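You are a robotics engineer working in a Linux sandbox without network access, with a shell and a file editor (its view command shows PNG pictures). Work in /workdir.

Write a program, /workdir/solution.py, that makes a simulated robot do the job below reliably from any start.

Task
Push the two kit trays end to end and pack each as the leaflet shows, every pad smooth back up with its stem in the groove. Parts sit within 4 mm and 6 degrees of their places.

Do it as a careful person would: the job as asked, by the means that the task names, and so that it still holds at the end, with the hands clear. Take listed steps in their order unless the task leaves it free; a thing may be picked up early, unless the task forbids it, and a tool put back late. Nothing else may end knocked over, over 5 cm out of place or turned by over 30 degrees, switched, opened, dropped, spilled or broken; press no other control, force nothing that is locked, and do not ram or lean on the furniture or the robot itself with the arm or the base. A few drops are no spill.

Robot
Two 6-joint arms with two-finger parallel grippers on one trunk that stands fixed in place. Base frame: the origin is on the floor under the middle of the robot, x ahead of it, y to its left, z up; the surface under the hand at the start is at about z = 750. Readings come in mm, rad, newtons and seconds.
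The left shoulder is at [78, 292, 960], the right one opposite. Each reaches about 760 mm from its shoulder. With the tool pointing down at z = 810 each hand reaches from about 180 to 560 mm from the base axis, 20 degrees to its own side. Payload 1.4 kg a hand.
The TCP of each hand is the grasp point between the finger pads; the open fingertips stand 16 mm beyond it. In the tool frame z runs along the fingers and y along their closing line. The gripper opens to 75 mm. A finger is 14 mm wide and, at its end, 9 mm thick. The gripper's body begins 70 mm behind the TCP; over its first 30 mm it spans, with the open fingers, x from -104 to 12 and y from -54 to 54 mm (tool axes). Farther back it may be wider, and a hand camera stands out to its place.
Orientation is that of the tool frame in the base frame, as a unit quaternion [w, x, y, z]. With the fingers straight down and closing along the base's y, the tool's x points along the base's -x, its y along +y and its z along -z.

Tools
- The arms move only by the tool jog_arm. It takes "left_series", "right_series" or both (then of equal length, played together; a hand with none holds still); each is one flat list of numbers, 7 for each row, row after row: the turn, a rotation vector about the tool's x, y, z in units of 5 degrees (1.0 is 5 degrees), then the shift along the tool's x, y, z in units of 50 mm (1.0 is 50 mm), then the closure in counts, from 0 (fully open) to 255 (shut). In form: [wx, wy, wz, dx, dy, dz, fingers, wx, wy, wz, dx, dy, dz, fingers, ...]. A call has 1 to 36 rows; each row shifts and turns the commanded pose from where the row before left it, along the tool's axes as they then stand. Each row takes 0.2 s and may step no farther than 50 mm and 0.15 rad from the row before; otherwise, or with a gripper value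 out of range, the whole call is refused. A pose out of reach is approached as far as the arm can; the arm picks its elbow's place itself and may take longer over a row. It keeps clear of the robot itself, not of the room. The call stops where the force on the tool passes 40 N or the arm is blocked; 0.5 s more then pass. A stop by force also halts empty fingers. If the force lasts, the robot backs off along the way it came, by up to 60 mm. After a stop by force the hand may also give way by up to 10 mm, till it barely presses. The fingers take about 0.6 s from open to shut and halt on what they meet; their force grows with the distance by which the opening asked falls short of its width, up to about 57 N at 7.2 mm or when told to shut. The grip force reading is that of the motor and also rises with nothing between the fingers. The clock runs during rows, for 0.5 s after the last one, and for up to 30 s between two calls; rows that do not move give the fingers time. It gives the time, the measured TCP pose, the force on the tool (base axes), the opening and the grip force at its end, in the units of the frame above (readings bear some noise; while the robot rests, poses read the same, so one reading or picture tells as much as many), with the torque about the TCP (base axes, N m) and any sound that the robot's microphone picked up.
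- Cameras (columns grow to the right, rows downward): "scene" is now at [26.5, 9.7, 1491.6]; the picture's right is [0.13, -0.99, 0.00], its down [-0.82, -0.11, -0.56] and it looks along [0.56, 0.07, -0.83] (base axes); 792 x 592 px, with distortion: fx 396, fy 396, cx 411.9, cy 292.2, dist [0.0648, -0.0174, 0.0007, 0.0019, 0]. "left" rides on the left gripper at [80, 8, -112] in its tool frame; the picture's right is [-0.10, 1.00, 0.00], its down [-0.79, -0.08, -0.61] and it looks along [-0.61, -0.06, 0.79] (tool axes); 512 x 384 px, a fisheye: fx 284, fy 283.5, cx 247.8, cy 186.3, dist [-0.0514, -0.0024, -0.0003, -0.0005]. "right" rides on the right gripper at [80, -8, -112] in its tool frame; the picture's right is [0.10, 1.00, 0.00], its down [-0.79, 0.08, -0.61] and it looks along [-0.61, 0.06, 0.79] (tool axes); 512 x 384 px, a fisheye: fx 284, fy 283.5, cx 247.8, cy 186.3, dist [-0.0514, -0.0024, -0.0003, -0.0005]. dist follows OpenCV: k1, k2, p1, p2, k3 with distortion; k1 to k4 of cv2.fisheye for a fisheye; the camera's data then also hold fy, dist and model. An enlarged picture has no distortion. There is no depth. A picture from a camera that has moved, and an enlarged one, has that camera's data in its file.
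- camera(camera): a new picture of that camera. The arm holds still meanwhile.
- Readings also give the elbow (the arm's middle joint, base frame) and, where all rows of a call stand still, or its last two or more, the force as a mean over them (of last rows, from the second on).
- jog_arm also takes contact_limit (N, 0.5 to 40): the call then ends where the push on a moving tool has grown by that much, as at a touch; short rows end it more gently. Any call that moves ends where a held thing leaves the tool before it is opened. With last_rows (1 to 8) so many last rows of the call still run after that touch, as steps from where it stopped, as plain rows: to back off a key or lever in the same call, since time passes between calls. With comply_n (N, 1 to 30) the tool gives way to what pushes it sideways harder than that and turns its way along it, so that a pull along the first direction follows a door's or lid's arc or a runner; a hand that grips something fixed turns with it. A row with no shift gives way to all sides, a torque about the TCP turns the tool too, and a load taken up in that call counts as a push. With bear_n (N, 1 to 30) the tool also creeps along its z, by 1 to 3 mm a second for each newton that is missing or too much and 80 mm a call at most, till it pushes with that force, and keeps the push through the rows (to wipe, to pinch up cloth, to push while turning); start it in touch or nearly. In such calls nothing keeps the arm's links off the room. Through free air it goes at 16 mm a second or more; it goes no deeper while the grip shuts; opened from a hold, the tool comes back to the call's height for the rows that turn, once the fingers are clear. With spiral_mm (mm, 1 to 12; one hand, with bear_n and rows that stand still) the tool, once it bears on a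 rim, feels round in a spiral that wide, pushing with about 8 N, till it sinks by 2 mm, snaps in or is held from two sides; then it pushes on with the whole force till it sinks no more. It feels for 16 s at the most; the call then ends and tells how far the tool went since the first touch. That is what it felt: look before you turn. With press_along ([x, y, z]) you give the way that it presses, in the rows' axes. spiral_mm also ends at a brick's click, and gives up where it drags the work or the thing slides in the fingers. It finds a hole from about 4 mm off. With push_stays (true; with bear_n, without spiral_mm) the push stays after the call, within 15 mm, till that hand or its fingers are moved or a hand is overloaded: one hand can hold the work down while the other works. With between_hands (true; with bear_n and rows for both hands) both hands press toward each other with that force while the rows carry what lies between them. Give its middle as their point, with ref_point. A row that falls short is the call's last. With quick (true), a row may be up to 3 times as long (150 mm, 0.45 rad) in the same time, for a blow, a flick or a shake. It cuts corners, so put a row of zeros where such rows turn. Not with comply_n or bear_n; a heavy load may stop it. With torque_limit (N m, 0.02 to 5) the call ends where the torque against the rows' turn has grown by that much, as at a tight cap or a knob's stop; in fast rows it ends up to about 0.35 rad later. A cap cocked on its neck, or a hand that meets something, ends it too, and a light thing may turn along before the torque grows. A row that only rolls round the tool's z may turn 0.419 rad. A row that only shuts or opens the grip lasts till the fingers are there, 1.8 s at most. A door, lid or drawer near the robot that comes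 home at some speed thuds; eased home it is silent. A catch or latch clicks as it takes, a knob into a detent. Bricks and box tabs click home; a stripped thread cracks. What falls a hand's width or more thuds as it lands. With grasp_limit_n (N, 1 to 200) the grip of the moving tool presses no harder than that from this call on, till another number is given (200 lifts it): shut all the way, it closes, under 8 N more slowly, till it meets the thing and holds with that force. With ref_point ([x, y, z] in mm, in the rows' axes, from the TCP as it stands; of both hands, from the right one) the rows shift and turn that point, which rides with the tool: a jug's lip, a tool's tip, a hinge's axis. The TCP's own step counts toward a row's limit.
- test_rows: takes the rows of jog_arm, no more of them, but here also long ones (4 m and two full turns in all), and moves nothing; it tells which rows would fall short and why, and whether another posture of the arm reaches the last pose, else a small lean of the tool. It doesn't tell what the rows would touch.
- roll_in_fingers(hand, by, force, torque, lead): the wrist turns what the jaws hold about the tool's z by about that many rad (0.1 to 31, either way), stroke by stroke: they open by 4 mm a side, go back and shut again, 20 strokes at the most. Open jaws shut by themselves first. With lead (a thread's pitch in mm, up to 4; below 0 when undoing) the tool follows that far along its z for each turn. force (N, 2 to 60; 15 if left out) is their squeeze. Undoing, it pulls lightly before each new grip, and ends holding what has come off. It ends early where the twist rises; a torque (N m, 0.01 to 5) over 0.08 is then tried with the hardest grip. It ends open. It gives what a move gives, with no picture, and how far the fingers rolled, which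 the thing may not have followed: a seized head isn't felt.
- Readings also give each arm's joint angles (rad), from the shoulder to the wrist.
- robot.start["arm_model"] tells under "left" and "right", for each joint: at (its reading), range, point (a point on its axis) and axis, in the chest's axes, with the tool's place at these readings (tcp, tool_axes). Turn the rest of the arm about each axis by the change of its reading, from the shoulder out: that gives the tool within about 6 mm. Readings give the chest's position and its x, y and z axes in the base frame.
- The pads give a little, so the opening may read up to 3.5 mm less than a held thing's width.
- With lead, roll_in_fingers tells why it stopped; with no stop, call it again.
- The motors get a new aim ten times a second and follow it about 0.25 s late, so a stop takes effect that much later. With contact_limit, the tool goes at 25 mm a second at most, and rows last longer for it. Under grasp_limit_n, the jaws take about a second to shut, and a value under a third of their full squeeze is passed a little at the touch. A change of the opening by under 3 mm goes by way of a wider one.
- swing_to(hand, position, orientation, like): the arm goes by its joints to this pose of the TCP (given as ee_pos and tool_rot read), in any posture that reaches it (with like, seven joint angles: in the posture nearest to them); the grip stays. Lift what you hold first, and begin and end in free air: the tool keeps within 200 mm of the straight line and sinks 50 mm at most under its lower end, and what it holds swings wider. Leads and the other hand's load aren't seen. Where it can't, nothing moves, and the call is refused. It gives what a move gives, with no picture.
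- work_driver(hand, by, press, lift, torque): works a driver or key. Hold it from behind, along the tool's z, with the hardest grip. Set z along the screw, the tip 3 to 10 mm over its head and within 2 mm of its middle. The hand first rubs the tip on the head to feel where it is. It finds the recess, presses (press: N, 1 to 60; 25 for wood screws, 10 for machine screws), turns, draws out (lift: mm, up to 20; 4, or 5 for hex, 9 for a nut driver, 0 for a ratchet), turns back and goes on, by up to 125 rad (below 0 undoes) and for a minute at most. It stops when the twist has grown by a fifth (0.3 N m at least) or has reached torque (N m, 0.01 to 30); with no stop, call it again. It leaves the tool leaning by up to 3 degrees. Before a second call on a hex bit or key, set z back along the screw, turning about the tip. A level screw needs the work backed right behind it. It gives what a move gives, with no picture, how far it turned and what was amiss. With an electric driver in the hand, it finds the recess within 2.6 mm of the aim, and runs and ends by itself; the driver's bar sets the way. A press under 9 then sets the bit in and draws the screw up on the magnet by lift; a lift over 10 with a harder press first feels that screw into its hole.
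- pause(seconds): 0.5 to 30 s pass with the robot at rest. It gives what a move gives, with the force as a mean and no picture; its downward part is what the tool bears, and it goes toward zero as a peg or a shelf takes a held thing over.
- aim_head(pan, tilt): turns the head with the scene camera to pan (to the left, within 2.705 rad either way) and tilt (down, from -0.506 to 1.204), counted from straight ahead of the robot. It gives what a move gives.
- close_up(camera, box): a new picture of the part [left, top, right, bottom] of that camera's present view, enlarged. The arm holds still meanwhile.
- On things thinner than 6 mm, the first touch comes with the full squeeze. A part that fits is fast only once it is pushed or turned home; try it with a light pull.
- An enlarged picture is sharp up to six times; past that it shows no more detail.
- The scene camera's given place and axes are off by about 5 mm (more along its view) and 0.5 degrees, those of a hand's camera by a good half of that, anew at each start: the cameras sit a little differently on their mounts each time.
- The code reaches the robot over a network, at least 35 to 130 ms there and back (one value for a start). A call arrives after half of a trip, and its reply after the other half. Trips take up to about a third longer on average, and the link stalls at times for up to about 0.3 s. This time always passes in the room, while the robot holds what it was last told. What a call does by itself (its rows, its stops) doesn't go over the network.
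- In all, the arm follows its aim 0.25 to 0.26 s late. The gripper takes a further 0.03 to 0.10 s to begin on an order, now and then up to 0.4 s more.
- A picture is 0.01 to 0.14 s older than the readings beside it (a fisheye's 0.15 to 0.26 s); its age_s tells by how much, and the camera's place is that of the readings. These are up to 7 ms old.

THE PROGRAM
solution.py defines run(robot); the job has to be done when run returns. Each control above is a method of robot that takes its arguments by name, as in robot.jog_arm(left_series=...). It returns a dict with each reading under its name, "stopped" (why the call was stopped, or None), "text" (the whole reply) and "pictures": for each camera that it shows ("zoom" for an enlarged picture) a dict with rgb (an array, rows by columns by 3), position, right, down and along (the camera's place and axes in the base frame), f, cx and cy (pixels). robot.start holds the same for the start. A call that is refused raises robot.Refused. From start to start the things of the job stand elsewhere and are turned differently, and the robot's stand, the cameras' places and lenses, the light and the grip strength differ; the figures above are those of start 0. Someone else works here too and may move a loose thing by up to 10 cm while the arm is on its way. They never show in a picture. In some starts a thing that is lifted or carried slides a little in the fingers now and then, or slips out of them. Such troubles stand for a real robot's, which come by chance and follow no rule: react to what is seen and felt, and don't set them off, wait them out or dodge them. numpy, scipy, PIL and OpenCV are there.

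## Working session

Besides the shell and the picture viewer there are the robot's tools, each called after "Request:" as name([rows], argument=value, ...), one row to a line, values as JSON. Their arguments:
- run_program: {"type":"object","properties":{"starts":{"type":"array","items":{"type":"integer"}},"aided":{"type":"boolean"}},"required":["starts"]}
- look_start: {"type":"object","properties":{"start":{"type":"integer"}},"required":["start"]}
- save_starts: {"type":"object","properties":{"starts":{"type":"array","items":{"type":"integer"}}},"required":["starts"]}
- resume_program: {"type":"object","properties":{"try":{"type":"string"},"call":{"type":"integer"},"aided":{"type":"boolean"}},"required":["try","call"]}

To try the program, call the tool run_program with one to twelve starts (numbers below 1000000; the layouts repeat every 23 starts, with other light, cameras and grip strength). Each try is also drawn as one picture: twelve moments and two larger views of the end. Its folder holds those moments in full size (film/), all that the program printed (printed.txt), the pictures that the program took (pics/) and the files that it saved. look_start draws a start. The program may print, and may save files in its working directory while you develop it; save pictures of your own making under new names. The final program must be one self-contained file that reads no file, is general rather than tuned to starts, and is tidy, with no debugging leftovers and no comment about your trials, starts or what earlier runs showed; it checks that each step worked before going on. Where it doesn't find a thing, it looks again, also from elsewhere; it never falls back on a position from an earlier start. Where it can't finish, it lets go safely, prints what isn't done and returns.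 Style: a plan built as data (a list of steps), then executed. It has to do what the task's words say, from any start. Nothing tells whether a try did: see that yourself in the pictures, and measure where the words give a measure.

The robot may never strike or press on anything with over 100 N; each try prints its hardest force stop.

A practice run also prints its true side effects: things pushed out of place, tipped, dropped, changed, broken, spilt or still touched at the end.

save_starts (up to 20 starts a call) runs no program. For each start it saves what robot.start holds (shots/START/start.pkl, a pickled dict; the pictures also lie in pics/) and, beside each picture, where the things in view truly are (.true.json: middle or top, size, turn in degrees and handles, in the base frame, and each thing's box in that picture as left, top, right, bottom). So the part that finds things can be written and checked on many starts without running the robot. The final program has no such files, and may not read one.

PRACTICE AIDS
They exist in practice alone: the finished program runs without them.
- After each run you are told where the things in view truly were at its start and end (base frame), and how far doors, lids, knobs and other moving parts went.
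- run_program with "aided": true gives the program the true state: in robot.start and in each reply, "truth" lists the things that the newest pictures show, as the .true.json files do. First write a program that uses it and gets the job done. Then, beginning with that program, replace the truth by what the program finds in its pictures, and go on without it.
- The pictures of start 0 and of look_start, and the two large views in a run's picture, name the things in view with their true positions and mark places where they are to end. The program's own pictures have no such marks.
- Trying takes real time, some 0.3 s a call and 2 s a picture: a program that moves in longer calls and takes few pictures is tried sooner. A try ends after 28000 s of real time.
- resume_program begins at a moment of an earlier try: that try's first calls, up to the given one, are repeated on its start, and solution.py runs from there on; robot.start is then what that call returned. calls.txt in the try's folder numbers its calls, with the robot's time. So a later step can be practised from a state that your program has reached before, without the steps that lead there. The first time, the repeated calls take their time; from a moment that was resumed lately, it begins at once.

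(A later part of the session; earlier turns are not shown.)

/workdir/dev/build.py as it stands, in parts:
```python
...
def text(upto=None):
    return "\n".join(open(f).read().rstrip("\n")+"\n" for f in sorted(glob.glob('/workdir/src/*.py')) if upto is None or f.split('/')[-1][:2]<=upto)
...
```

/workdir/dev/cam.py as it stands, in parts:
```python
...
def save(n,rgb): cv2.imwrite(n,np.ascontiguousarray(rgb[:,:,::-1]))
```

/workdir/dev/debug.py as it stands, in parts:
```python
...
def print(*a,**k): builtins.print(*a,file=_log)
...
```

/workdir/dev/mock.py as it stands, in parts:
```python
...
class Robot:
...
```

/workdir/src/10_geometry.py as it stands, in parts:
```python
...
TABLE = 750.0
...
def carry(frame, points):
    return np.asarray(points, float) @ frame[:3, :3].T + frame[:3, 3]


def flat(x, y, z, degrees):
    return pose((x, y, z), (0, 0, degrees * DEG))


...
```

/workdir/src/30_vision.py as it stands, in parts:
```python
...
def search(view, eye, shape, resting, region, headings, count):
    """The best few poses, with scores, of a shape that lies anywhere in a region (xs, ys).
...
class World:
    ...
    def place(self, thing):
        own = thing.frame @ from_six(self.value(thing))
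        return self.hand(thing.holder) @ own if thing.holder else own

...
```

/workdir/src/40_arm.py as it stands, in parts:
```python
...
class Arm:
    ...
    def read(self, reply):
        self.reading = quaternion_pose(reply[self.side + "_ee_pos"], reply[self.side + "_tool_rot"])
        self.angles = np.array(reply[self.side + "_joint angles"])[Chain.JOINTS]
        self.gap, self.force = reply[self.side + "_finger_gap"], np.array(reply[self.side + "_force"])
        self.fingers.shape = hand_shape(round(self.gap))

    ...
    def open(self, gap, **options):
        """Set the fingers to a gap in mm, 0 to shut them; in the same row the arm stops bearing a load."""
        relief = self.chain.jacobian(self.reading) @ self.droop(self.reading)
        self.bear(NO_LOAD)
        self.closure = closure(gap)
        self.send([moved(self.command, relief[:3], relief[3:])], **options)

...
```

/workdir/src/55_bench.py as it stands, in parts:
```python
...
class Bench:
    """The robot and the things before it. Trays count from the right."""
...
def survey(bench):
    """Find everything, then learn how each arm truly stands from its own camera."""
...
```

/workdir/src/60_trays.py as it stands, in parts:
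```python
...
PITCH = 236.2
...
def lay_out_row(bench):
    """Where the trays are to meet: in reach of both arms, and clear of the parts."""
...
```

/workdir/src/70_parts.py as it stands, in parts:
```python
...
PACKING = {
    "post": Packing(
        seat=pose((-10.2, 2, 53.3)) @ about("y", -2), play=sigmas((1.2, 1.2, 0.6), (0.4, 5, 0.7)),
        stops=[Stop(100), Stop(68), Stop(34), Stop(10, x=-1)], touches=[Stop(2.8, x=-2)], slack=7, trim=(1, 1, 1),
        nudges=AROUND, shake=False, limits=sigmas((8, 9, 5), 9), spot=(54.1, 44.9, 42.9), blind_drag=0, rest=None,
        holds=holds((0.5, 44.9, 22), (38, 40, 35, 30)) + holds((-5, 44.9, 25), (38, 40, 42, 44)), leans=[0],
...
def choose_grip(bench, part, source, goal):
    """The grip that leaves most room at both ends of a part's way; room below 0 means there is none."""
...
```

```bash
cd /workdir; cat src/40_arm.py; sed -n 76,125p src/20_shapes.py
```

```text
# ---------------------------------------------------------------- moving

DOWN = about("y", 180)


class Trouble(Exception):
    """A step did not work."""


def between(start, end, share):
    step = difference(end, start) * share
    return moved(start, step[:3], step[3:])


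def raised(frame, height):
    return moved(frame, (0, 0, height))


def closure(gap):
    """The gripper's count for a gap in mm."""
    return 255 * (1 - gap / 75)


class Friction:
    """How far each joint's command has to lead it: a bias, and a band that turns with its way."""

    USUAL = np.c_[np.zeros(6), np.array([3.7, 11, 7, 3, 7, 5.5]) * 1e-3]

    def __init__(self):
        self.mean = self.USUAL.copy()
        self.cov = np.tile(np.diag([5e-3, 1e-3]) ** 2, (6, 1, 1))

    def lead(self, way):
        return self.mean[:, 0] + way * self.mean[:, 1]

    def way(self, lead):
        return np.clip((lead - self.mean[:, 0]) / self.mean[:, 1], -1, 1)

    def doubt(self, angle):
        self.cov += np.diag([angle, angle / 8]) ** 2

    def fade(self, travel):
        """What was learnt holds only near the posture where it was learnt."""
        self.mean += (self.USUAL - self.mean) * (1 - np.exp(-travel / np.array([500, 4000])))
        self.doubt(math.sqrt(1 + travel / 15) * 1e-3)

    def learn(self, way, lead):
        rows = np.c_[np.ones(6), way] * (np.abs(way) == 1)[:, None]
        shared = np.einsum("nij,nj->ni", self.cov, rows)
        gain = shared / ((rows * shared).sum(1) + 2e-3 ** 2)[:, None]
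        self.mean += gain * np.clip(lead - self.lead(way), -0.015, 0.015)[:, None]
        self.mean = np.clip(self.mean, (-0.035, 0.001), (0.035, 0.02))
        self.cov -= gain[:, :, None] * shared[:, None]


class Arm:
    """One arm. Its goals are true poses; the world's error model turns them into commands."""

    SOFTNESS = 1 / np.array([80, 80, 80, 12, 10, 10])

    def __init__(self, robot, world, side):
        self.robot, self.world, self.side = robot, world, side
        self.chain, self.friction = Chain(robot.start, side), Friction()
        self.load, self.closure, self.parked = NO_LOAD, 0.0, False
        self.fingers = Thing(side + " hand", None)
        self.read(robot.start)
        self.command = self.reading
        self.mount = inverse(self.reading) @ View(robot.start["pictures"][side]).given
        world.add_arm(self)

    def read(self, reply):
        self.reading = quaternion_pose(reply[self.side + "_ee_pos"], reply[self.side + "_tool_rot"])
        self.angles = np.array(reply[self.side + "_joint angles"])[Chain.JOINTS]
        self.gap, self.force = reply[self.side + "_finger_gap"], np.array(reply[self.side + "_force"])
        self.fingers.shape = hand_shape(round(self.gap))

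    @property
    def hand(self):
        return self.world.hand(self)

    def limbs(self):
        """Shapes and poses of the upper arm, the forearm and the hand's camera."""
        _, points, axes = self.chain.links(self.angles)
        along = [(points[i + 1] - points[i]) / np.linalg.norm(points[i + 1] - points[i]) for i in (1, 2)]
        return [(LIMB, frame_of([np.cross(axes[1], z), axes[1], z], point))
                for z, point in zip(along, points[1:])] + [(CAMERA, self.hand)]

    def aim(self, goal):
        """The reading that the hand gives when it truly is at a pose."""
        reading = goal
        for _ in range(3):
            reading = inverse(self.world.warp(self, self.chain.posture(reading)[0])) @ goal
        return reading

    def spare(self, goal):
        """The room (mm) that the arm has left at a pose; below 0 it can't get there."""
        reading = self.aim(goal)
        return min(self.chain.posture(reading)[1], self.chain.from_body(reading))

    def within_reach(self, goal):
        """The nearest pose that the arm gets to."""
        for _ in range(3):
            reading = self.aim(goal)
            goal = self.chain.within_reach(reading) @ inverse(reading) @ goal
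        return goal

    def bear(self, load):
        """From now on the hand carries this load."""
        self.friction.doubt(0.01 * abs(load.mass - self.load.mass))
        self.load = load

    def droop(self, reading):
        """How far the load bends each joint."""
        return self.SOFTNESS * self.chain.weight(self.chain.posture(reading)[0], self.load, own=False)

    def lead(self):
        """How far each joint's command leads it, beyond what the load takes."""
        step = difference(self.command, self.reading)
        return np.linalg.solve(self.chain.jacobian(self.reading), step) + self.droop(self.reading)

    def send(self, commands, **options):
        """Play commanded poses, one a row."""
        rows = []
        for command in commands + commands[-1:]:
            step, self.command = to_six(inverse(self.command) @ command), command
            rows.append([*step[3:] / (5 * DEG), *step[:3] / 50, self.closure])
        for first in range(0, len(rows), 36):
            series = [float(number) for row in rows[first:first + 36] for number in row]
            try:
                reply = self.robot.jog_arm(**{self.side + "_series": series}, **options)
            except self.robot.Refused as refusal:
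                self.command = self.reading
                raise Trouble(f"a move of the {self.side} arm was refused ({refusal})") from refusal
            self.read(reply)
            short = any("out of reach" in key for key in reply) and first + 36 >= len(rows) and self.trails()
            if reply["stopped"] or short:
                self.command = self.reading
                raise Trouble(f"the {self.side} arm was stopped ({reply['stopped'] or 'out of reach'})")

    def trails(self):
        """Whether the hand is farther from its command than soft joints explain."""
        return np.abs(difference(self.command, self.reading) / sigmas(30, 12)).max() > 1

    def route(self, goals, pace):
        """Readings, a row apart, on straight lines through the goals; the wrist turns as its joints allow."""
        path = [self.reading]
        for end in map(self.aim, goals):
            start = path[-1]
            first, last = self.chain.posture(start)[0], self.chain.posture(end)[0]
            for share in np.arange(1, 8) / 8 if np.abs(last - first).max() > 0.4 else ():
                via = self.chain.forward(first + share * (last - first))
                via[:3, 3] = between(start, end, share)[:3, 3]
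                path.append(self.chain.within_reach(via))
            path.append(end)
        steps = [difference(end, start) for start, end in zip(path, path[1:])]
        marks = np.cumsum([0] + [max(np.linalg.norm(step[:3]), 400 * np.linalg.norm(step[3:]), 1e-6) for step in steps])
        count = math.ceil(1.5 * marks[-1] / pace)
        shares = np.arange(1, count + 1) / count
        places = np.interp(marks[-1] * shares ** 2 * (3 - 2 * shares), marks, np.arange(len(path)))
        return [between(path[int(at)], path[int(at) + 1], at % 1) for at in places if at < len(steps)] + path[-1:]

    def move(self, *goals, pace=36.0, free=True):
        """Go through true poses, at most pace mm a row; free tells that the hand ends touching nothing."""
        if self.spare(goals[-1]) < 0:
            raise Trouble(f"the {self.side} arm can't reach there")
        way, commands, before = self.friction.way(self.lead()), [], self.reading
        step = difference(self.aim(goals[-1]), before)
        travel = np.linalg.norm(step[:3]) + 200 * np.linalg.norm(step[3:])
        self.friction.fade(travel)
        for reading in self.route(goals, pace):
            jacobian = self.chain.jacobian(reading)
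            way = np.clip(way + np.linalg.solve(jacobian, difference(reading, before)) / 1.5e-3, -1, 1)
            lead, before = jacobian @ (self.friction.lead(way) - self.droop(reading)), reading
            commands += self.bridge(commands[-1] if commands else self.command, moved(reading, lead[:3], lead[3:]))
        self.parked = False
        self.world.fade(self, travel)
        self.send(commands)
        if free:
            self.friction.learn(way, self.lead())

    @staticmethod
    def bridge(start, end):
        """The rows that lead from one command to the next."""
        step = difference(end, start)
        count = int(max(np.linalg.norm(step[:3]) / 49, np.linalg.norm(step[3:]) / 0.145)) + 1
        return [between(start, end, share) for share in np.arange(1, count + 1) / count]

    def off(self, goal):
        """How far the hand is from a pose, in mm; height counts less, and a degree as 1.2 mm."""
        return np.linalg.norm(difference(goal, self.hand) / sigmas((1, 1, 1.5), 0.85))

    def work_to(self, goal, within=1.3):
        """Work the soft joints up to a pose; False if something is in the way."""
        friction, misses = copy.deepcopy(self.friction), [self.off(goal)]
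        while misses[-1] > within and len(misses) < (10 if min(misses) < 3.9 else 6 if min(misses) < 13 else 3):
            self.move(goal, pace=15)
            misses.append(self.off(goal))
            within *= 1.12
        if misses[-1] < 3.9:
            return True
        self.friction = friction
        return False

    def settle(self, goal, within=1.3):
        if not self.work_to(goal, within):
            raise Trouble(f"the {self.side} hand did not get to its place")

    def press(self, goal, within=1.5):
        """Work up to a pose that something may block."""
        friction = copy.deepcopy(self.friction)
        for _ in range(3):
            self.move(goal, pace=6)
            if self.off(goal) < within:
                break
        self.friction = friction

    def open(self, gap, **options):
        """Set the fingers to a gap in mm, 0 to shut them; in the same row the arm stops bearing a load."""
        relief = self.chain.jacobian(self.reading) @ self.droop(self.reading)
        self.bear(NO_LOAD)
        self.closure = closure(gap)
        self.send([moved(self.command, relief[:3], relief[3:])], **options)

    def park(self):
        """Get out of the way; a hand that holds something stays over the table."""
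        if not self.parked:
            here, outward = self.hand, 1 if self.side == "left" else -1
            aside = flat(200, 560 * outward, 1000, 50 * outward) @ about("y", -15) @ DOWN
            if self.load.mass:
                aside = self.within_reach(moved(here, (400, 430 * outward, 960) - here[:3, 3]))
            self.move(self.within_reach(raised(here, max(0, 960 - here[2, 3]))), aside)
            self.parked = True
             "dark", step=3.0, rough=0.3)
LINK = Shape([block((-8.7, 8.7), (-37.5, 40), (0, 14.2)), peg((0, 44.3), 10.7, 0, 16), peg((0, -45.3), 9.3, 0, 14)],
             "steel", rough=0.3, share=0.7)
PAD = Shape([slab(50.9, 43, 11.5, [(0, 1.7), (1.7, 0), (6.4, 0), (7.9, 1.5)]), block((-63, -49), (-4.2, 4.2), (1, 7.4))],
            "dark", step=3.0, share=0.65, telltale=block(np.r_[-61:-54:2], (-2, 0, 2), [7]))
CABLE = Shape(
    [sheet([(-41.5, -4.1), (-41.3, 5.7), (-27.7, 12.9), (-21.5, 13.7), (2, 6), (2, -2.4), (-20.4, -9.1), (-29.6, -9.3),
            (-37.7, -6.8)], (-1.5, 9)),
     sheet([(2, 6.8), (24.2, 13.2), (34.6, 11.5), (41.5, 8.5), (45.2, 3.7), (44.5, -2.6), (34.6, -8.1), (24.9, -9.1),
            (2, -3)], (-1.5, 8)),
     carry(flat(15, 0, 0, -8.4), block((-1.4, 20.5), (-7.2, 7.1), (7, 16.3))), block((-35.6, -20), (-1.5, 6.8), (7, 15.2))],
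    "dark", rough=0.4, share=0.5, length=50,
    marks=[carry(flat(15, 0, 0, -8.4), block((20.5, 32), (-5.3, 4.8), (11.8, 16.1))),
           block((-41.9, -35.6), (-1, 5.7), (14, 15.3)),
           sheet([(0.1, 4.2), (2.6, 4.7), (3.5, -1.6), (2.7, -6), (-0.2, -6), (-1.4, 1.3)], (9.5, 11)),
           sheet([(3.7, -2), (-3.7, -12.4), (-5.2, -11.6), (0.6, 1.5)], (11.8, 13.2))])
CREST = [(-28.2, 1, 0), (-23, 1.5, -1.4), (-19.5, 0.8, -2.7), (-14.7, 2.1, -0.9), (-9.3, 2.8, -0.4), (-4.7, 1, -2.2),
         (-2.7, 1.6, -1.8), (0, 1.4, -1.4), (3.8, 1.1, -2.2), (10.3, 2.5, -1.4), (15.3, 1.1, -2.4),
         (19.6, 2.6, -1.7), (24.1, 1, -2), (28, 1.6, 0.8)]
CREST_HEIGHT = 28.2
POUCH = Shape([sheet([(x, y) for x, *ys in pair for y in ys], (CREST_HEIGHT, CREST_HEIGHT + 0.2))
               for pair in zip(CREST, CREST[1:])],
              "grey", step=1.0, rough=0.3, share=0.5, length=40, walls=[block((-33, 33), (-2.5, 2.5), (0, 29))])
LIMB = Shape([peg((0, 0), 42, -30, 290)[::4]], "any")
CAMERA = Shape([block((10, 95), (-16, 16), (-125, -88))], "any")
FINGER = [(16, 6.2, -5.1, 0.4, 3.0), (12, 6.5, -9.3, 0.5, 3.5), (0, 7, -17, 0, 5.2), (-12, 7.3, -27, 0.5, 7.0),
          (-25, 7.5, -39.5, 1.4, 12.1), (-38, 7.5, -54, 2.9, 17.5), (-50, 7.5, -78, 4, 22.5), (-64, 8, -100, 4, 25)]


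@functools.lru_cache(None)
def hand_shape(gap):
    """The gripper in the tool's frame; FINGER gives z, both edges' x, and the inner and outer y."""
    levels = [np.array([(front, inner, z), (front, outer, z), (back, inner, z), (back, 0.8 * outer, z)])
              + (0, gap / 2, 0) for z, front, back, inner, outer in FINGER]
    pieces = [np.vstack(pair) * (1, side, 1) for pair in zip(levels, levels[1:]) for side in (1, -1)]
    body = [block((-104, 10), (-50, 50), (-85, -64)), peg((-44, 0), 36, -250, -85)[::4]]
    walls = [np.vstack(pieces[first:last:2]) for first, last in ((0, 6), (1, 6), (6, 14), (7, 14))]
    return Shape(pieces + body, "dark", share=0.7, length=150, drawn=10, walls=walls + body)


def hand_points(gap):
    """Points all over what the gripper and its camera can touch with, in the tool's frame."""
    def filled(*spans):
        return block(*(np.linspace(low, high, int(abs(high - low) / 9) + 2) for low, high in spans))

    fingers = [filled((back, 7), (side * gap / 2, side * (gap / 2 + thick)), zs) for side in (1, -1)
               for zs, back, thick in (((3, -8), -33, 8.5), ((-8, -16), -34, 14.5), ((-16, -32), -53, 16.5),
                                       ((-32, -50), -75, 22.5), ((-50, -70), -100, 27))]
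    return np.vstack(fingers + [filled((-104, 12), (-54, 54), (-70, -75)), filled((68, 92), (-20, 20), (-100, -124)),
                                filled((12, 66), (-12, 12), (-100, -105))])
```

```bash
cd /workdir; cat > dev/rc.py <<'EOF'
import sys,glob,re
for run in sys.argv[1:]:
  for d in sorted(glob.glob('/workdir/runs/%s_start*'%run)):
    L=open(d+'/log.txt').read().split('\n')
    for i,l in enumerate(L):
        if l.startswith('    before cable true') and 'release' in L[i-1]:
            o=next(x for x in L[i:] if x.startswith('  open')); j=L.index(o,i); v=next((x for x in L[j:] if ' tray ' in x and 'd=' in x),'')
            t=re.search(r'true \[(.*?)\] belief err \[(.*?)\] yaw (\S+)',l)
            if float(t.group(1).split()[1])<60: continue
            print(d[-11:],v.split()[1] if v else '', 'true',' '.join(t.group(1).split()),'| ez',t.group(2).split()[2],'yaw',t.group(3),'| gap',o.split()[3],'mv',o.split('moved')[1].split(',')[1],'| tray dy',v.split('d=')[1].split(',')[1] if v else '')
EOF
python dev/rc.py 077 079 | cut -c5-120
```

```text
start35 l true 17.6 88.7 107. | ez 4.2 yaw 0.0 | gap 23.2 mv  -0.6 | tray dy  -0.0
start35 r true 13.6 88.8 107. | ez 2.1 yaw -1.0 | gap 23.1 mv  0.2 | tray dy  -0.9
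start36 l true 12. 87. 111. | ez -2. yaw 2.0 | gap 23.1 mv  0.4 | tray dy  0.5
start36 r true 14. 88. 108. | ez -1.7 yaw 0.0 | gap 20.8 mv  -1.1 | tray dy  -0.8
start38 l true 15.6 90.7 109. | ez 2.6 yaw 1.0 | gap 23.1 mv  -0.6 | tray dy  -0.4
start38 r true 17.5 87.7 107. | ez 1. yaw 0.0 | gap 20.6 mv  0.5 | tray dy  -0.3
start39 l true 16.5 88.3 109. | ez 0.6 yaw -1.0 | gap 26.4 mv  -1.5 | tray dy  1.2
start39 r true 16.4 89.3 108. | ez 2.4 yaw 0.0 | gap 22.0 mv  0.4 | tray dy  0.3
start40 l true 20.1 88.4 110. | ez 0.9 yaw 0.0 | gap 21.6 mv  1.7 | tray dy  -0.3
start40 r true 13.6 89.8 108. | ez 3.5 yaw 0.0 | gap 23.1 mv  -0.9 | tray dy  1.9
start41 l true 11. 90. 105. | ez 0.9 yaw 0.0 | gap 22.7 mv  1.3 | tray dy  -1.6
start41 r true 16. 89. 108. | ez 1. yaw -2.0 | gap 23.8 mv  -1.2 | tray dy  -1.3
start43 l true 16.4 89.3 106. | ez 1.6 yaw -1.0 | gap 23.9 mv  -0.8 | tray dy  1.9
start43 r true 14.4 89.3 106. | ez 2.4 yaw 1.0 | gap 22.2 mv  1.0 | tray dy  0.7
start44 l true 15. 89. 110. | ez -0.1 yaw 0.0 | gap 23.1 mv  0.1 | tray dy  2.1
start44 r true 14. 90. 107. | ez 1.4 yaw 0.0 | gap 22.4 mv  0.2 | tray dy  -4.7
start45 l true 15.9 88.6 109. | ez 1.7 yaw 0.0 | gap 22.3 mv  0.3 | tray dy  -1.0
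start46 l true 15.6 89.7 109. | ez -0.5 yaw 0.0 | gap 27.0 mv  0.1 | tray dy  -0.4
start46 r true 15.5 87.7 108. | ez 1.3 yaw -1.0 | gap 22.6 mv  0.1 | tray dy  0.7
start49 l true 14. 89. 108. | ez 0.9 yaw 1.0 | gap 22.3 mv  -0.3 | tray dy  -1.3
start49 r true 16. 90. 108. | ez 2. yaw -1.0 | gap 21.4 mv  0.2 | tray dy  -6.2
start47 l true 17. 87. 108. | ez -0.2 yaw 0.0 | gap 22.2 mv  -0.7 | tray dy  2.4
start47 r true 13.4 90.2 109. | ez 2. yaw -1.0 | gap 22.5 mv  -1.3 | tray dy  0.5
start50 l true 17.5 88.3 110. | ez -1.4 yaw -1.0 | gap 22.7 mv  -1.1 | tray dy  1.5
start50 r true 13. 89. 108. | ez 1.7 yaw 1.0 | gap 22.8 mv  -1.5 | tray dy  1.2
start51 l true 15.4 88.9 109. | ez 2.2 yaw 1.0 | gap 23.2 mv  1.0 | tray dy  -1.3
start51 r true 14.9 89.6 106. | ez 2.8 yaw 0.0 | gap 21.4 mv  1.0 | tray dy  -0.3
start52 l true 15.5 88.3 108. | ez -0.3 yaw -1.0 | gap 21.7 mv  -0.3 | tray dy  0.9
start52 r true 14.4 89.3 107. | ez 2.2 yaw 0.0 | gap 22.0 mv  0.8 | tray dy  0.1
start53 l true 15.4 89.3 107. | ez 3.2 yaw 1.0 | gap 22.4 mv  -0.3 | tray dy  -1.1
start53 r true 16.4 89.3 104. | ez 4. yaw 0.0 | gap 20.9 mv  -0.8 | tray dy  0.9
start54 l true 17.4 89.3 108. | ez 3.8 yaw 0.0 | gap 22.5 mv  -1.6 | tray dy  -0.6
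start54 r true 13. 87.5 107. | ez 0.5 yaw 0.0 | gap 21.8 mv  -0.7 | tray dy  -0.2
start55 l true 17. 90. 108. | ez 2.3 yaw 1.0 | gap 21.7 mv  0.2 | tray dy  0.6
start55 r true 15.6 90.7 106. | ez 3.5 yaw 0.0 | gap 23.8 mv  0.1 | tray dy  0.1
start56 l true 14.1 89.6 106. | ez 2.5 yaw 1.0 | gap 27.0 mv  -0.8 | tray dy  0.0
start56 r true 14.1 89.6 107. | ez 1.7 yaw 0.0 | gap 21.5 mv  0.9 | tray dy  0.2
start57 l true 21.5 87.4 104. | ez 9.5 yaw 0.0 | gap 22.2 mv  -1.3 | tray dy  -1.8
start57 r true 17.4 89.3 106. | ez 4. yaw -1.0 | gap 21.8 mv  0.6 | tray dy  -0.8
start60 l true 15.6 88.7 112. | ez -2.9 yaw -1.0 | gap 22.9 mv  -0.1 | tray dy  0.2
start60 r true 13.1 89.6 105. | ez 2.9 yaw 0.0 | gap 23.5 mv  -0.2 | tray dy  -0.7
start62 l true 14.6 89.8 107. | ez 0.7 yaw -1.0 | gap 28.0 mv  0.1 | tray dy  1.1
start62 r true 16.1 89.5 105. | ez 3.1 yaw 0.0 | gap 21.1 mv  1.6 | tray dy  -4.4
```

```bash
cd /workdir; cat dev/mock.py | head -80; ls shots | head -50 | tr '\n' ' '; grep -h "ROWPLAN\|row " runs/079_start48/log.txt | head -3
```

```text
"""kinematic mock: perfect vision, ideal joints"""
from S import *
import sys,traceback
G=globals()
def things_of(n):
    out=[]
    for f in glob.glob(f'/workdir/shots/{n}/pics/*.true.json'):
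        for t in json.load(open(f))['things']:
            if not any(u['name']==t['name'] and u['centre']==t['centre'] for u in out): out.append(t)
    return out
MID={'tray':(0,0,51),'post':(7.5,0,1),'link':(0,0,8),'pad':(-11,0,4),'pouch':(0,0,15),'cable':(3.5,1.7,8.5)}
NAME={'tray':'kit tray','post':'kit post','link':'kit link arm','pad':'kit charging pad','pouch':'kit screw pouch','cable':'kit cable bundle'}
def frame(kind,t):
    h=t['yaw']+(90 if kind in('tray','link','pad') else 0)
    f=flat(*t['centre'],h)@pose(-np.array(MID[kind],float)); f[2,3]=KINDS[kind].heights[0]; return f
class Robot:
    class Refused(Exception): pass
    def __init__(s,n): s.start=pickle.load(open(f'/workdir/shots/{n}/start.pkl','rb')); s.T=things_of(n); s.rows=0; s.calls=0; s.low=[]
    def aim_head(s,**k): pass
    def camera(s,camera): return s.start
LOG=[]
def send(self,commands,**o):
    r=self.robot; r.rows+=len(commands)+1; r.calls+=1
    for c in commands:
        sp=self.chain.posture(c)[1]
        if sp<-3: LOG.append(f'path short {self.side} {sp:.0f} at {c[:3,3].round()}'); break
    self.command=self.reading=commands[-1]; self.angles=self.chain.posture(self.reading)[0]
    self.gap=75*(1-self.closure/255)
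    if 'grasp_limit_n' in o: self.gap=WIDTH[0]-.5 if WIDTH[0]!=0 else 5
    elif self.closure>254 and any(t.holder is self and t.kind for t in self.world.things): self.gap=WIDTH[0]-.5
WIDTH=[0]
Arm.send=send; Arm.droop=lambda s,r:np.zeros(6); Friction.lead=lambda s,w:np.zeros(6); Friction.learn=lambda *a:None; Friction.way=lambda s,l:np.zeros(6)
Sight.look=lambda s,arm,*things:[True]*len(things)
def find(s,things,*a,**k):
    kind=things[0].kind
    for th,t in zip(things,[t for t in s.robot.T if t['name']==NAME[kind.name]]): s.world.put(th,frame(kind.name,t),kind.spread)
    return [t for t in things if t.frame is None]
Sight.find=find
_pick=pick_up; _push=push
def pick_up(bench,part,grip,*a):
    WIDTH[0]=PACKING[part.kind.name].width
    LOG.append(f'{part.kind.name}:{grip.arm.side[0]}{grip.room:.0f}/{-to_six(grip.hold@inverse(DOWN)@about("z",0))[4]/DEG:.0f}'); return _pick(bench,part,grip,*a)
def push(*a):
    LOG.append('p'); return _push(*a)
_gp=gauge_pouch; _n=[0]
def gauge_pouch(*a):
    WIDTH[0]=6; p=_gp(*a); _n[0]+=1; return p if _n[0]%2 else 13
import S; S.gauge_pouch=gauge_pouch; S.pick_up=pick_up; S.push=push
def one(n,hook=None):
    LOG.clear(); r=Robot(n); b=Bench(r)
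    for i,st in enumerate(PLAN):
        if hook: hook(b,i)
        try: st.action(b,*st.arguments)
        except AttributeError: LOG.append('skip'); continue
        except Trouble as e:
            tb=traceback.extract_tb(sys.exc_info()[2]); LOG.append(f'\n   FAIL {st.what}: {e} @'+'>'.join(f'{f.name}:{f.lineno}' for f in tb[1:-1])+'\n')
            if i<3: break
            for t in b.world.things[:]:
                if t.holder and t.kind: b.world.drop(t); b.packed[t]=b.trays[st.arguments[-1]]
            b.use(None)
    print(n,'calls',r.calls,'rows',r.rows,' '.join(LOG),flush=True); return b
if __name__=='__main__':
    for n in (map(int,sys.argv[1:]) if sys.argv[1:] else range(23)): one(n)
0 1 10 11 12 13 14 15 16 17 18 19 2 20 21 22 23 24 3 4 5 6 7 8 9 
```

```bash
cd /workdir/dev; cp -r ../src ../src_bak_5; cat > rows.py <<'EOF'
from mock import *
for n in range(23):
    r=Robot(n); b=Bench(r); survey(b); x,m,_=lay_out_row(b)
    def span(*kinds): return np.concatenate([carry(b.place(t),t.shape.points)[:,1] for k in kinds for t in b.things[k]])
    posts=max(b.place(p)[0,3] for p in b.things['post'])
    o=[]
    for dx,dy,yaw in ((0,0,0),(5,-5,3),(5,-5,-3),(posts-190-x,0,0)):
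        goal=flat(x+dx,m-PITCH/2+dy,TABLE,yaw)@PACKING['pad'].seat
        o.append(round(max(choose_grip(b,p,b.place(p),goal).room for p in b.things['pad'])))
    print(n,'posts %.0f x %.0f mid %.0f lo %.0f hi %.0f'%(posts,x,m,span('link','cable').max()+PITCH+20,span('pad').min()-PITCH-20),'padroom',o,'pads',[b.place(p)[:2,3].round().astype(int).tolist() for p in b.things['pad']])
EOF
python rows.py
```

```text
0 posts 610 x 420 mid 30 lo -36 hi 166 padroom [14, 13, 14, 14] pads [[417, 475], [562, 468]]
1 posts 560 x 386 mid 12 lo -106 hi 40 padroom [15, 22, 15, 21] pads [[413, 349], [558, 342]]
2 posts 560 x 386 mid -41 lo -233 hi -41 padroom [9, 8, 9, 9] pads [[385, 272], [519, 326]]
3 posts 610 x 423 mid -10 lo -123 hi 10 padroom [16, 11, 20, 17] pads [[443, 313], [587, 322]]
4 posts 610 x 436 mid 29 lo -72 hi 48 padroom [19, 17, 19, 13] pads [[430, 354], [573, 375]]
5 posts 510 x 336 mid -10 lo -151 hi -3 padroom [15, 17, 15, 19] pads [[344, 329], [488, 304]]
6 posts 560 x 385 mid -10 lo -129 hi 22 padroom [18, 12, 21, 23] pads [[403, 324], [548, 327]]
7 posts 510 x 336 mid -10 lo -169 hi -7 padroom [14, 17, 15, 19] pads [[358, 337], [499, 302]]
8 posts 560 x 370 mid -10 lo -146 hi 8 padroom [13, 17, 14, 13] pads [[412, 311], [556, 318]]
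9 posts 560 x 386 mid 30 lo -37 hi 174 padroom [30, 17, 30, 36] pads [[390, 479], [535, 491]]
10 posts 610 x 436 mid 30 lo -36 hi 86 padroom [19, 18, 20, 14] pads [[454, 459], [587, 399]]
11 posts 560 x 386 mid -50 lo -188 hi -50 padroom [2, -1000, 7, 5] pads [[374, 253], [519, 251]]
12 posts 510 x 336 mid 12 lo -135 hi 66 padroom [34, 21, 34, 39] pads [[351, 376], [495, 368]]
13 posts 610 x 436 mid -10 lo -179 hi 3 padroom [24, 6, 15, 17] pads [[458, 322], [603, 307]]
14 posts 560 x 386 mid 30 lo -80 hi 78 padroom [30, 17, 30, 36] pads [[378, 384], [522, 403]]
15 posts 510 x 336 mid 30 lo -96 hi 122 padroom [46, 36, 46, 46] pads [[341, 425], [485, 436]]
16 posts 610 x 436 mid 30 lo -44 hi 88 padroom [20, 18, 20, 14] pads [[438, 399], [578, 439]]
17 posts 610 x 436 mid 30 lo -44 hi 88 padroom [19, 18, 20, 14] pads [[447, 417], [591, 394]]
18 posts 610 x 436 mid 30 lo 11 hi 118 padroom [19, 18, 20, 14] pads [[429, 420], [574, 419]]
19 posts 610 x 436 mid 30 lo -71 hi 110 padroom [19, 18, 20, 14] pads [[433, 416], [576, 438]]
20 posts 560 x 386 mid 12 lo -110 hi 38 padroom [14, 22, 15, 21] pads [[405, 341], [550, 348]]
21 posts 610 x 420 mid 30 lo -33 hi 112 padroom [14, 13, 14, 14] pads [[441, 421], [582, 454]]
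22 posts 610 x 436 mid -10 lo -159 hi -8 padroom [24, 6, 15, 17] pads [[439, 301], [584, 294]]
```

```bash
cd /workdir; python - <<'EOF'
from PIL import Image
a=[Image.open(f'shots/{n}/pics/000_scene.png').crop((60,120,560,420)).resize((750,450)) for n in (2,11)]
e=Image.open('runs/079_start57/end_L.jpg'); print(e.size); 
o=Image.new('RGB',(1500,900)); o.paste(a[0],(0,0)); o.paste(a[1],(750,0)); o.paste(e.resize((750,450)),(0,450)); o.paste(Image.open('runs/079_start57/end_R.jpg').resize((750,450)),(750,450)); o.save('v/a.png')
EOF
```

```text
(792, 588)
```

View /workdir/v/a.png

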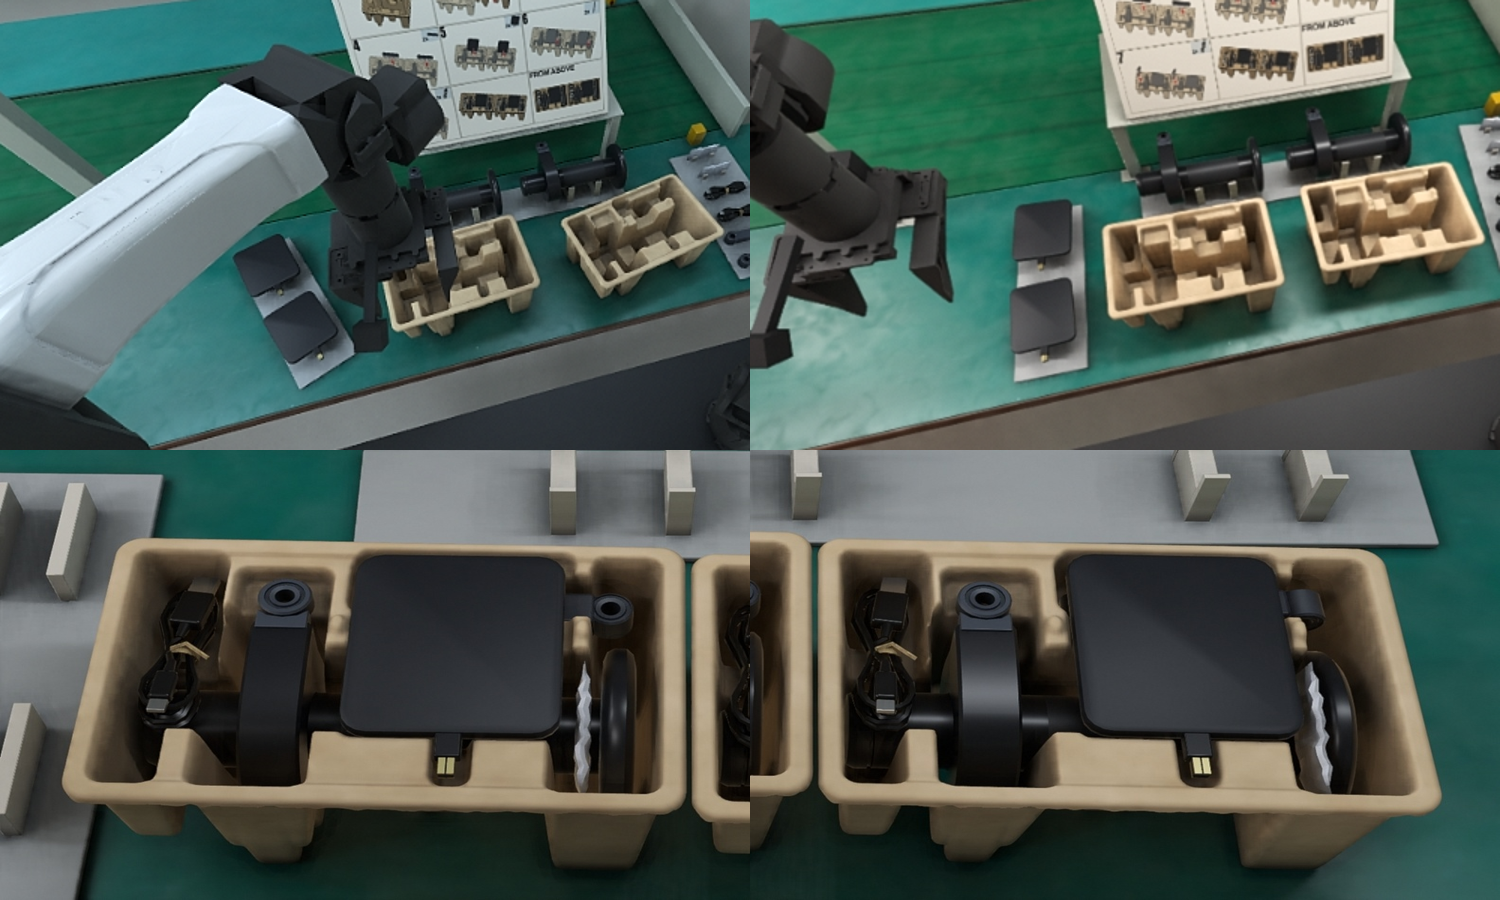

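```bash
cd /workdir; python - <<'EOF'
from PIL import Image, ImageDraw
import glob
D=sorted(glob.glob('runs/079_start*')); o=Image.new('RGB',(6*250,4*250))
for i,d in enumerate(D):
    for j,s in enumerate('LR'):
        e=Image.open(d+f'/end_{s}.jpg'); c=e.crop((520,110,720,310)).resize((250,250)); ImageDraw.Draw(c).text((4,4),d[-2:]+s,fill='yellow'); o.paste(c,(((2*i+j)%6)*250,((2*i+j)//6)*250))
o.save('v/a.png')
EOF
python dev/rel.py 079 link | cut -c1-170 | head -40
```

```text
47 #5r true 1,-4,17 e19 y0 err -0.4,1.3,0.2 rot -1.8,0.1,-0.4 > -1,-4,0 e16 hand 0,0,3 > 0,-2,0 e16 y-1 seen 2,-3,0,0,0,0
47 #6r true 1,-2,21 e19 y0 err -0.0,-0.3,-1.4 rot 0.1,-0.3,0.2 > 1,-2,0 e16 hand 0,1,0 > 1,-2,0 e16 y0 seen 1,-1,0,0,0,0
48 #5r true 1,-2,15 e18 y0 err 0.5,0.4,0.5 rot -0.1,0.8,-0.2 > 0,-2,0 e16 hand 0,1,0 > 0,-2,0 e16 y-1 seen 2,-1,0,0,0,0
48 #6r true 1,-2,20 e18 y0 err -0.2,0.9,-1.2 rot 0.3,0.3,-0.1 > 1,-2,0 e17 hand -2,-1,-3 > 1,-2,0 e17 y0 seen 1,-1,0,0,0,0
50 #5r true 2,2,17 e19 y-1 err -0.6,-3.2,-0.5 rot -0.6,1.3,-0.1 > 2,2,0 e17 hand 0,0,-1 > 2,2,0 e17 y-1 seen 2,1,0,0,0,0
50 #6r true 3,-2,23 e22 y-2 err -2.9,0.9,0.4 rot -0.6,0.2,-0.3 > -1,-2,0 e17 hand 0,0,0 > -1,-2,0 e17 y0 seen 0,-1,0,0,0,-1
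51 #5r true -1,-3,18 e18 y0 err 1.2,2.1,-1.6 rot -0.6,0.2,-0.1 > -1,-3,0 e16 hand -2,0,0 > -1,-3,0 e16 y0 seen 0,-2,0,0,-1,0
51 #6r true 5,-1,25 e28 y0 err -1.7,-0.8,-1.3 rot -6.3,-1.1,0.6 > 2,-1,18 e37 hand 1,-4,-4 > 2,-1,1 e19 y2 seen 0,0,0,0,0,0
52 #5r true 2,-2,22 e19 y-1 err 0.0,-0.5,-0.4 rot -0.7,-0.5,-0.2 > -1,-1,0 e17 hand -3,0,-7 > -1,-1,0 e17 y-1 seen 0,-1,0,0,-1,-1
52 #6r true 0,0,20 e17 y0 err 0.6,-1.1,-0.2 rot 0.4,-0.5,0.0 > 0,0,0 e16 hand 0,0,0 > 0,0,0 e16 y0 seen 1,1,0,0,-1,0
53 #5r true 2,0,17 e21 y0 err -0.7,-2.2,-0.6 rot -1.0,0.5,-0.2 > 0,0,0 e16 hand 2,0,0 > 0,0,0 e16 y0 seen 2,0,0,0,0,0
53 #6r true 2,-2,25 e27 y0 err 0.1,-0.0,-0.3 rot -4.5,-0.6,0.0 > 2,-1,19 e38 hand 0,1,-6 > 1,0,1 e19 y1 seen 1,1,0,0,0,1
54 #5r true 0,-1,18 e18 y0 err 0.1,-0.3,-1.2 rot 0.3,-0.3,0.0 > -1,-1,0 e16 hand 1,-2,3 > -1,-1,0 e16 y0 seen 1,-1,0,0,-1,0
54 #6r true -1,0,20 e17 y-1 err -0.3,-0.1,-0.7 rot 0.8,0.4,-0.0 > -2,0,0 e16 hand 1,-1,-1 > -2,0,0 e16 y0 seen 0,0,0,0,0,0
55 #5r true 2,0,22 e17 y0 err -0.5,0.3,-1.1 rot 0.3,-0.0,-0.3 > 0,-2,0 e17 hand -2,-3,-3 > 0,-2,0 e17 y1 seen 0,-1,0,0,-1,0
55 #6r true 2,-1,21 e17 y0 err 0.1,0.4,0.2 rot 0.2,0.1,0.1 > 0,-1,0 e17 hand -2,-3,-2 > 0,-1,0 e17 y-1 seen -1,-1,0,1,-1,0
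56 #5r true 2,1,22 e18 y0 err -0.4,-1.5,-0.1 rot -1.1,-0.7,-0.2 > 2,1,0 e17 hand -1,-3,-7 > 2,1,0 e17 y0 seen 2,-1,0,0,0,0
56 #6r true 1,1,23 e18 y0 err 0.0,-2.2,-2.9 rot -1.1,-0.5,-0.6 > 2,1,0 e16 hand 0,0,-2 > 2,1,0 e16 y-1 seen 0,0,0,1,0,0
57 #5r true 2,-3,22 e19 y-1 err -0.2,0.6,-0.5 rot -1.8,-0.3,-1.2 > 0,-2,0 e17 hand 1,1,0 > 0,-2,0 e16 y-1 seen 1,-2,0,0,0,-1
57 #6r true 5,1,26 e23 y0 err -0.9,-3.1,-1.1 rot -3.9,0.7,-0.1 > 1,0,1 e19 hand 0,-1,-6 > 1,0,1 e19 y2 seen 0,0,0,0,0,2
60 #5r true 1,-1,19 e19 y0 err -0.5,-0.8,-1.6 rot -1.3,-0.4,-0.2 > 1,-1,0 e17 hand 3,2,3 > 1,-1,0 e17 y0 seen 1,-2,0,0,-1,-1
60 #6r true -1,-1,19 e17 y0 err 0.4,-0.3,-0.2 rot 0.1,-1.2,0.0 > -1,-1,0 e16 hand -2,0,0 > -1,-1,0 e16 y0 seen 0,-1,0,0,0,0
62 #5r true 2,0,22 e18 y0 err 0.0,0.0,-0.1 rot -1.0,-1.0,-0.1 > 1,0,0 e17 hand 2,0,-2 > 1,0,0 e17 y1 seen 1,0,0,0,0,1
62 #6r true -1,0,20 e18 y-1 err 1.5,0.1,-1.2 rot 0.4,-0.8,-0.2 > -1,0,0 e17 hand 0,0,0 > -1,0,0 e17 y-1 seen 0,1,-1,0,0,0
```

View /workdir/v/a.png

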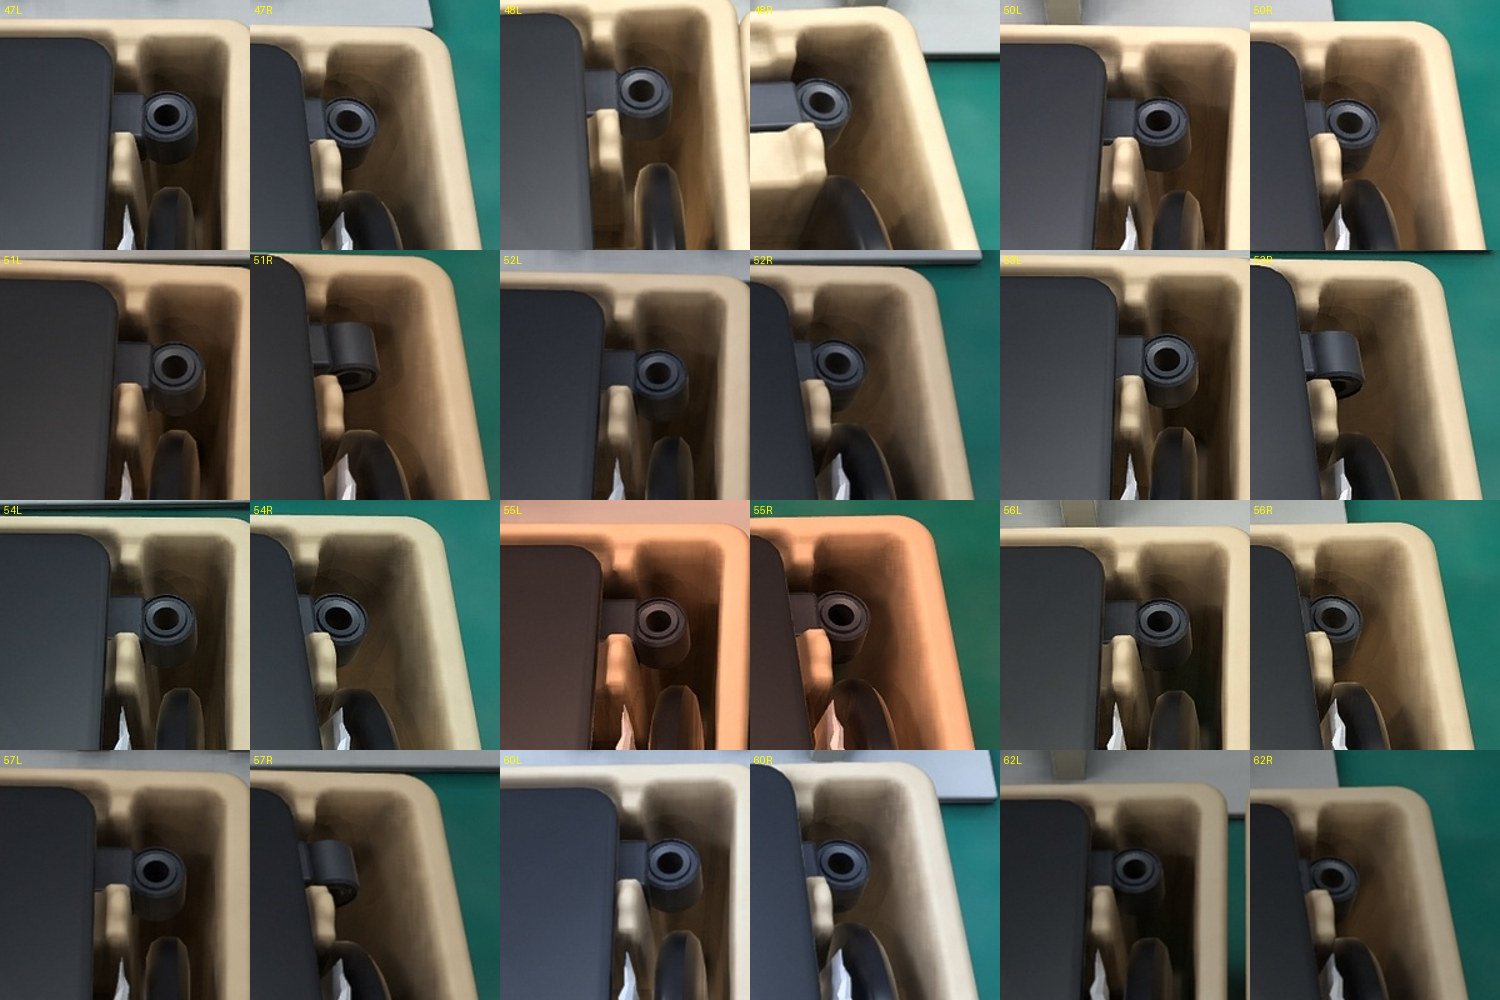

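```bash
cd /workdir; for s in 51 53 57; do awk '/^== 6 /{p=1} /^== 7 /{p=0} p' runs/079_start$s/log.txt | grep -v "^  v.* tray\|^  v.* s link" | sed -n '/GRIP\|grip\|PICK/p;/belief link\|settle\|press\|release\|before\|open/p' | cut -c1-125 | tail -17; echo; done
```

```text
  open 0: gap 17.8 force 37.2 hand moved [0.1, -0.9, -0.4, -0.2, -0.2, -0.1]
    belief link true [ 45.7 -47.4 140. ] belief err [ 1.3 -0.6 -1. ] yaw -90.0 tilt 0 z [132. 149.]
  settle r x1 [-0.1, 1.3, 0.4, 0.1, -0.3, -0.0]
    belief link true [ 46.5 -42.4 118. ] belief err [ 0.6 -0.8 -1.3] yaw -90.0 tilt 0 z [110. 127.]
  settle r x1 [-1.1, 0.0, -0.6, 0.0, 0.1, 0.1]
  settle r x5 [1.5, 0.8, 2.1, 0.1, -0.3, 0.1]
  press r x3 [1.3, 0.6, 2.7, 0.2, -0.8, -0.1] F [-3.3 -0.5  5.8]
    belief link true [ 48.4 -40.3 105. ] belief err [ 0.4 -1.5 -0.3] yaw -90.0 tilt 7 z [ 91. 120.]
  press r x3 [-0.9, 0.3, 1.1, -0.1, 0.0, -0.0] F [-0.3  0.1  5. ]
    belief link true [ 48.4 -40.3 106. ] belief err [ 0.7 -0.7 -0.6] yaw -90.0 tilt 7 z [ 92. 121.]
  press r x3 [-1.2, 1.5, 0.4, 0.2, 0.3, 0.0] F [-3.6  0.5  0.6]
  release at [3.3, -2.4, 23.8, -6.3, -1.1, 0.6] F [-3.6  0.5  0.6]
    before link true [ 49.5 -41.3 107. ] belief err [-1.7 -0.8 -1.3] yaw -90.0 tilt 6 z [ 93. 121.]
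  open 22: gap 21.6 force 0.0 hand moved [0.6, -3.8, -3.7, -0.8, 0.2, -0.3]
  settle r x1 [0.1, 0.1, 0.3, 0.3, 0.1, -0.0]
  settle r x1 [0.2, -0.1, -1.0, 0.0, 0.0, 0.1]
  settle r x1 [-0.1, -0.4, -0.6, -0.0, 0.1, 0.0]

 pick link 2 right room 22 at [259.0, -482.0, 756.0, 0.2, -0.1, -2.3] grip [0.0, -4.1, 26.2, -7.9, -7.9, -89.8]
  settle r x1 [-1.1, 1.1, 0.3, 0.2, 0.0, -0.0]
  settle r x1 [-0.7, 0.6, 0.1, 0.2, 0.2, -0.1]
  open 0: gap 17.8 force 38.1 hand moved [-0.0, 0.0, -0.7, -0.1, -0.1, 0.1]
    belief link true [ 45.8 -46.2 140. ] belief err [-0.3 -0.3 -0.3] yaw -90.0 tilt 1 z [132. 149.]
  settle r x1 [0.4, -2.1, 0.1, -0.2, 0.0, -0.2]
    belief link true [ 45.8 -44.2 117. ] belief err [-0.1 -0.8 -0.9] yaw -90.0 tilt 0 z [108. 125.]
  settle r x0 [0.1, -0.9, 0.1, -0.5, 0.1, -0.2]
  settle r x5 [0.9, 0.3, 2.5, 0.0, -0.4, 0.1]
  press r x3 [0.9, -0.8, 3.9, -0.3, -0.7, -0.3] F [-1.6 -0.9  9. ]
    belief link true [ 46.7 -42.2 107. ] belief err [ 0.1 -0.  -0.3] yaw -90.0 tilt 5 z [ 94. 120.]
  release at [2.3, -2.4, 24.7, -4.5, -0.6, 0.0] F [-1.6 -0.9  9. ]
    before link true [ 46.7 -42.2 107. ] belief err [ 0.1 -0.  -0.3] yaw -90.0 tilt 5 z [ 93. 120.]
  open 22: gap 22.5 force 2.8 hand moved [0.4, 0.7, -5.8, 0.7, 0.2, 0.1]
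  settle r x1 [0.0, -1.8, 1.8, -0.3, -0.0, 0.1]

  settle r x2 [0.4, 0.0, -0.5, 0.0, -0.1, -0.1]
    belief link true [ 47.5 -42.4 117. ] belief err [-0.5 -1.4 -2. ] yaw -89.0 tilt 2 z [108. 127.]
  settle r x3 [-0.3, -0.5, -1.2, -0.0, 0.0, -0.1]
  settle r x5 [1.9, 0.4, 1.5, 0.1, -0.4, -0.0]
  press r x3 [1.8, -0.4, 4.4, -0.2, -0.8, 0.2] F [ 0.5 -0.8  9.3]
  settle r x2 [-0.2, 0.3, -1.3, -0.1, 0.4, -0.2]
    belief link true [ 49.5 -41.3 117. ] belief err [-1.5 -1.3 -2.2] yaw -89.0 tilt 2 z [107. 126.]
  settle r x1 [1.3, -0.1, -0.1, 0.1, -0.4, 0.1]
  settle r x3 [-0.6, -0.6, 2.1, -0.0, 0.0, -0.1]
  press r x3 [-0.4, -0.0, 3.9, -0.0, -0.3, -0.1] F [-1.4 -0.7  8.5]
    belief link true [ 49.4 -38.3 107. ] belief err [-1.1 -1.4 -1.7] yaw -90.0 tilt 4 z [ 95. 119.]
  press r x3 [-0.6, -0.2, 0.9, -0.1, -0.0, 0.1] F [-2.5 -0.3  5.5]
    belief link true [ 49.4 -38.3 108. ] belief err [-0.3 -1.5 -2.4] yaw -89.0 tilt 4 z [ 96. 119.]
  press r x3 [-0.3, 0.5, 1.3, 0.2, 0.3, -0.0] F [-4.3 -0.1  3.6]
  release at [4.0, -2.3, 24.9, -3.9, 0.7, -0.1] F [-4.3 -0.1  3.6]
    before link true [ 49.7 -39.1 108. ] belief err [-0.9 -3.1 -1.1] yaw -90.0 tilt 4 z [ 97. 120.]
  open 22: gap 22.0 force 0.0 hand moved [-0.3, -0.7, -5.7, -0.4, 0.7, 0.0]
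```

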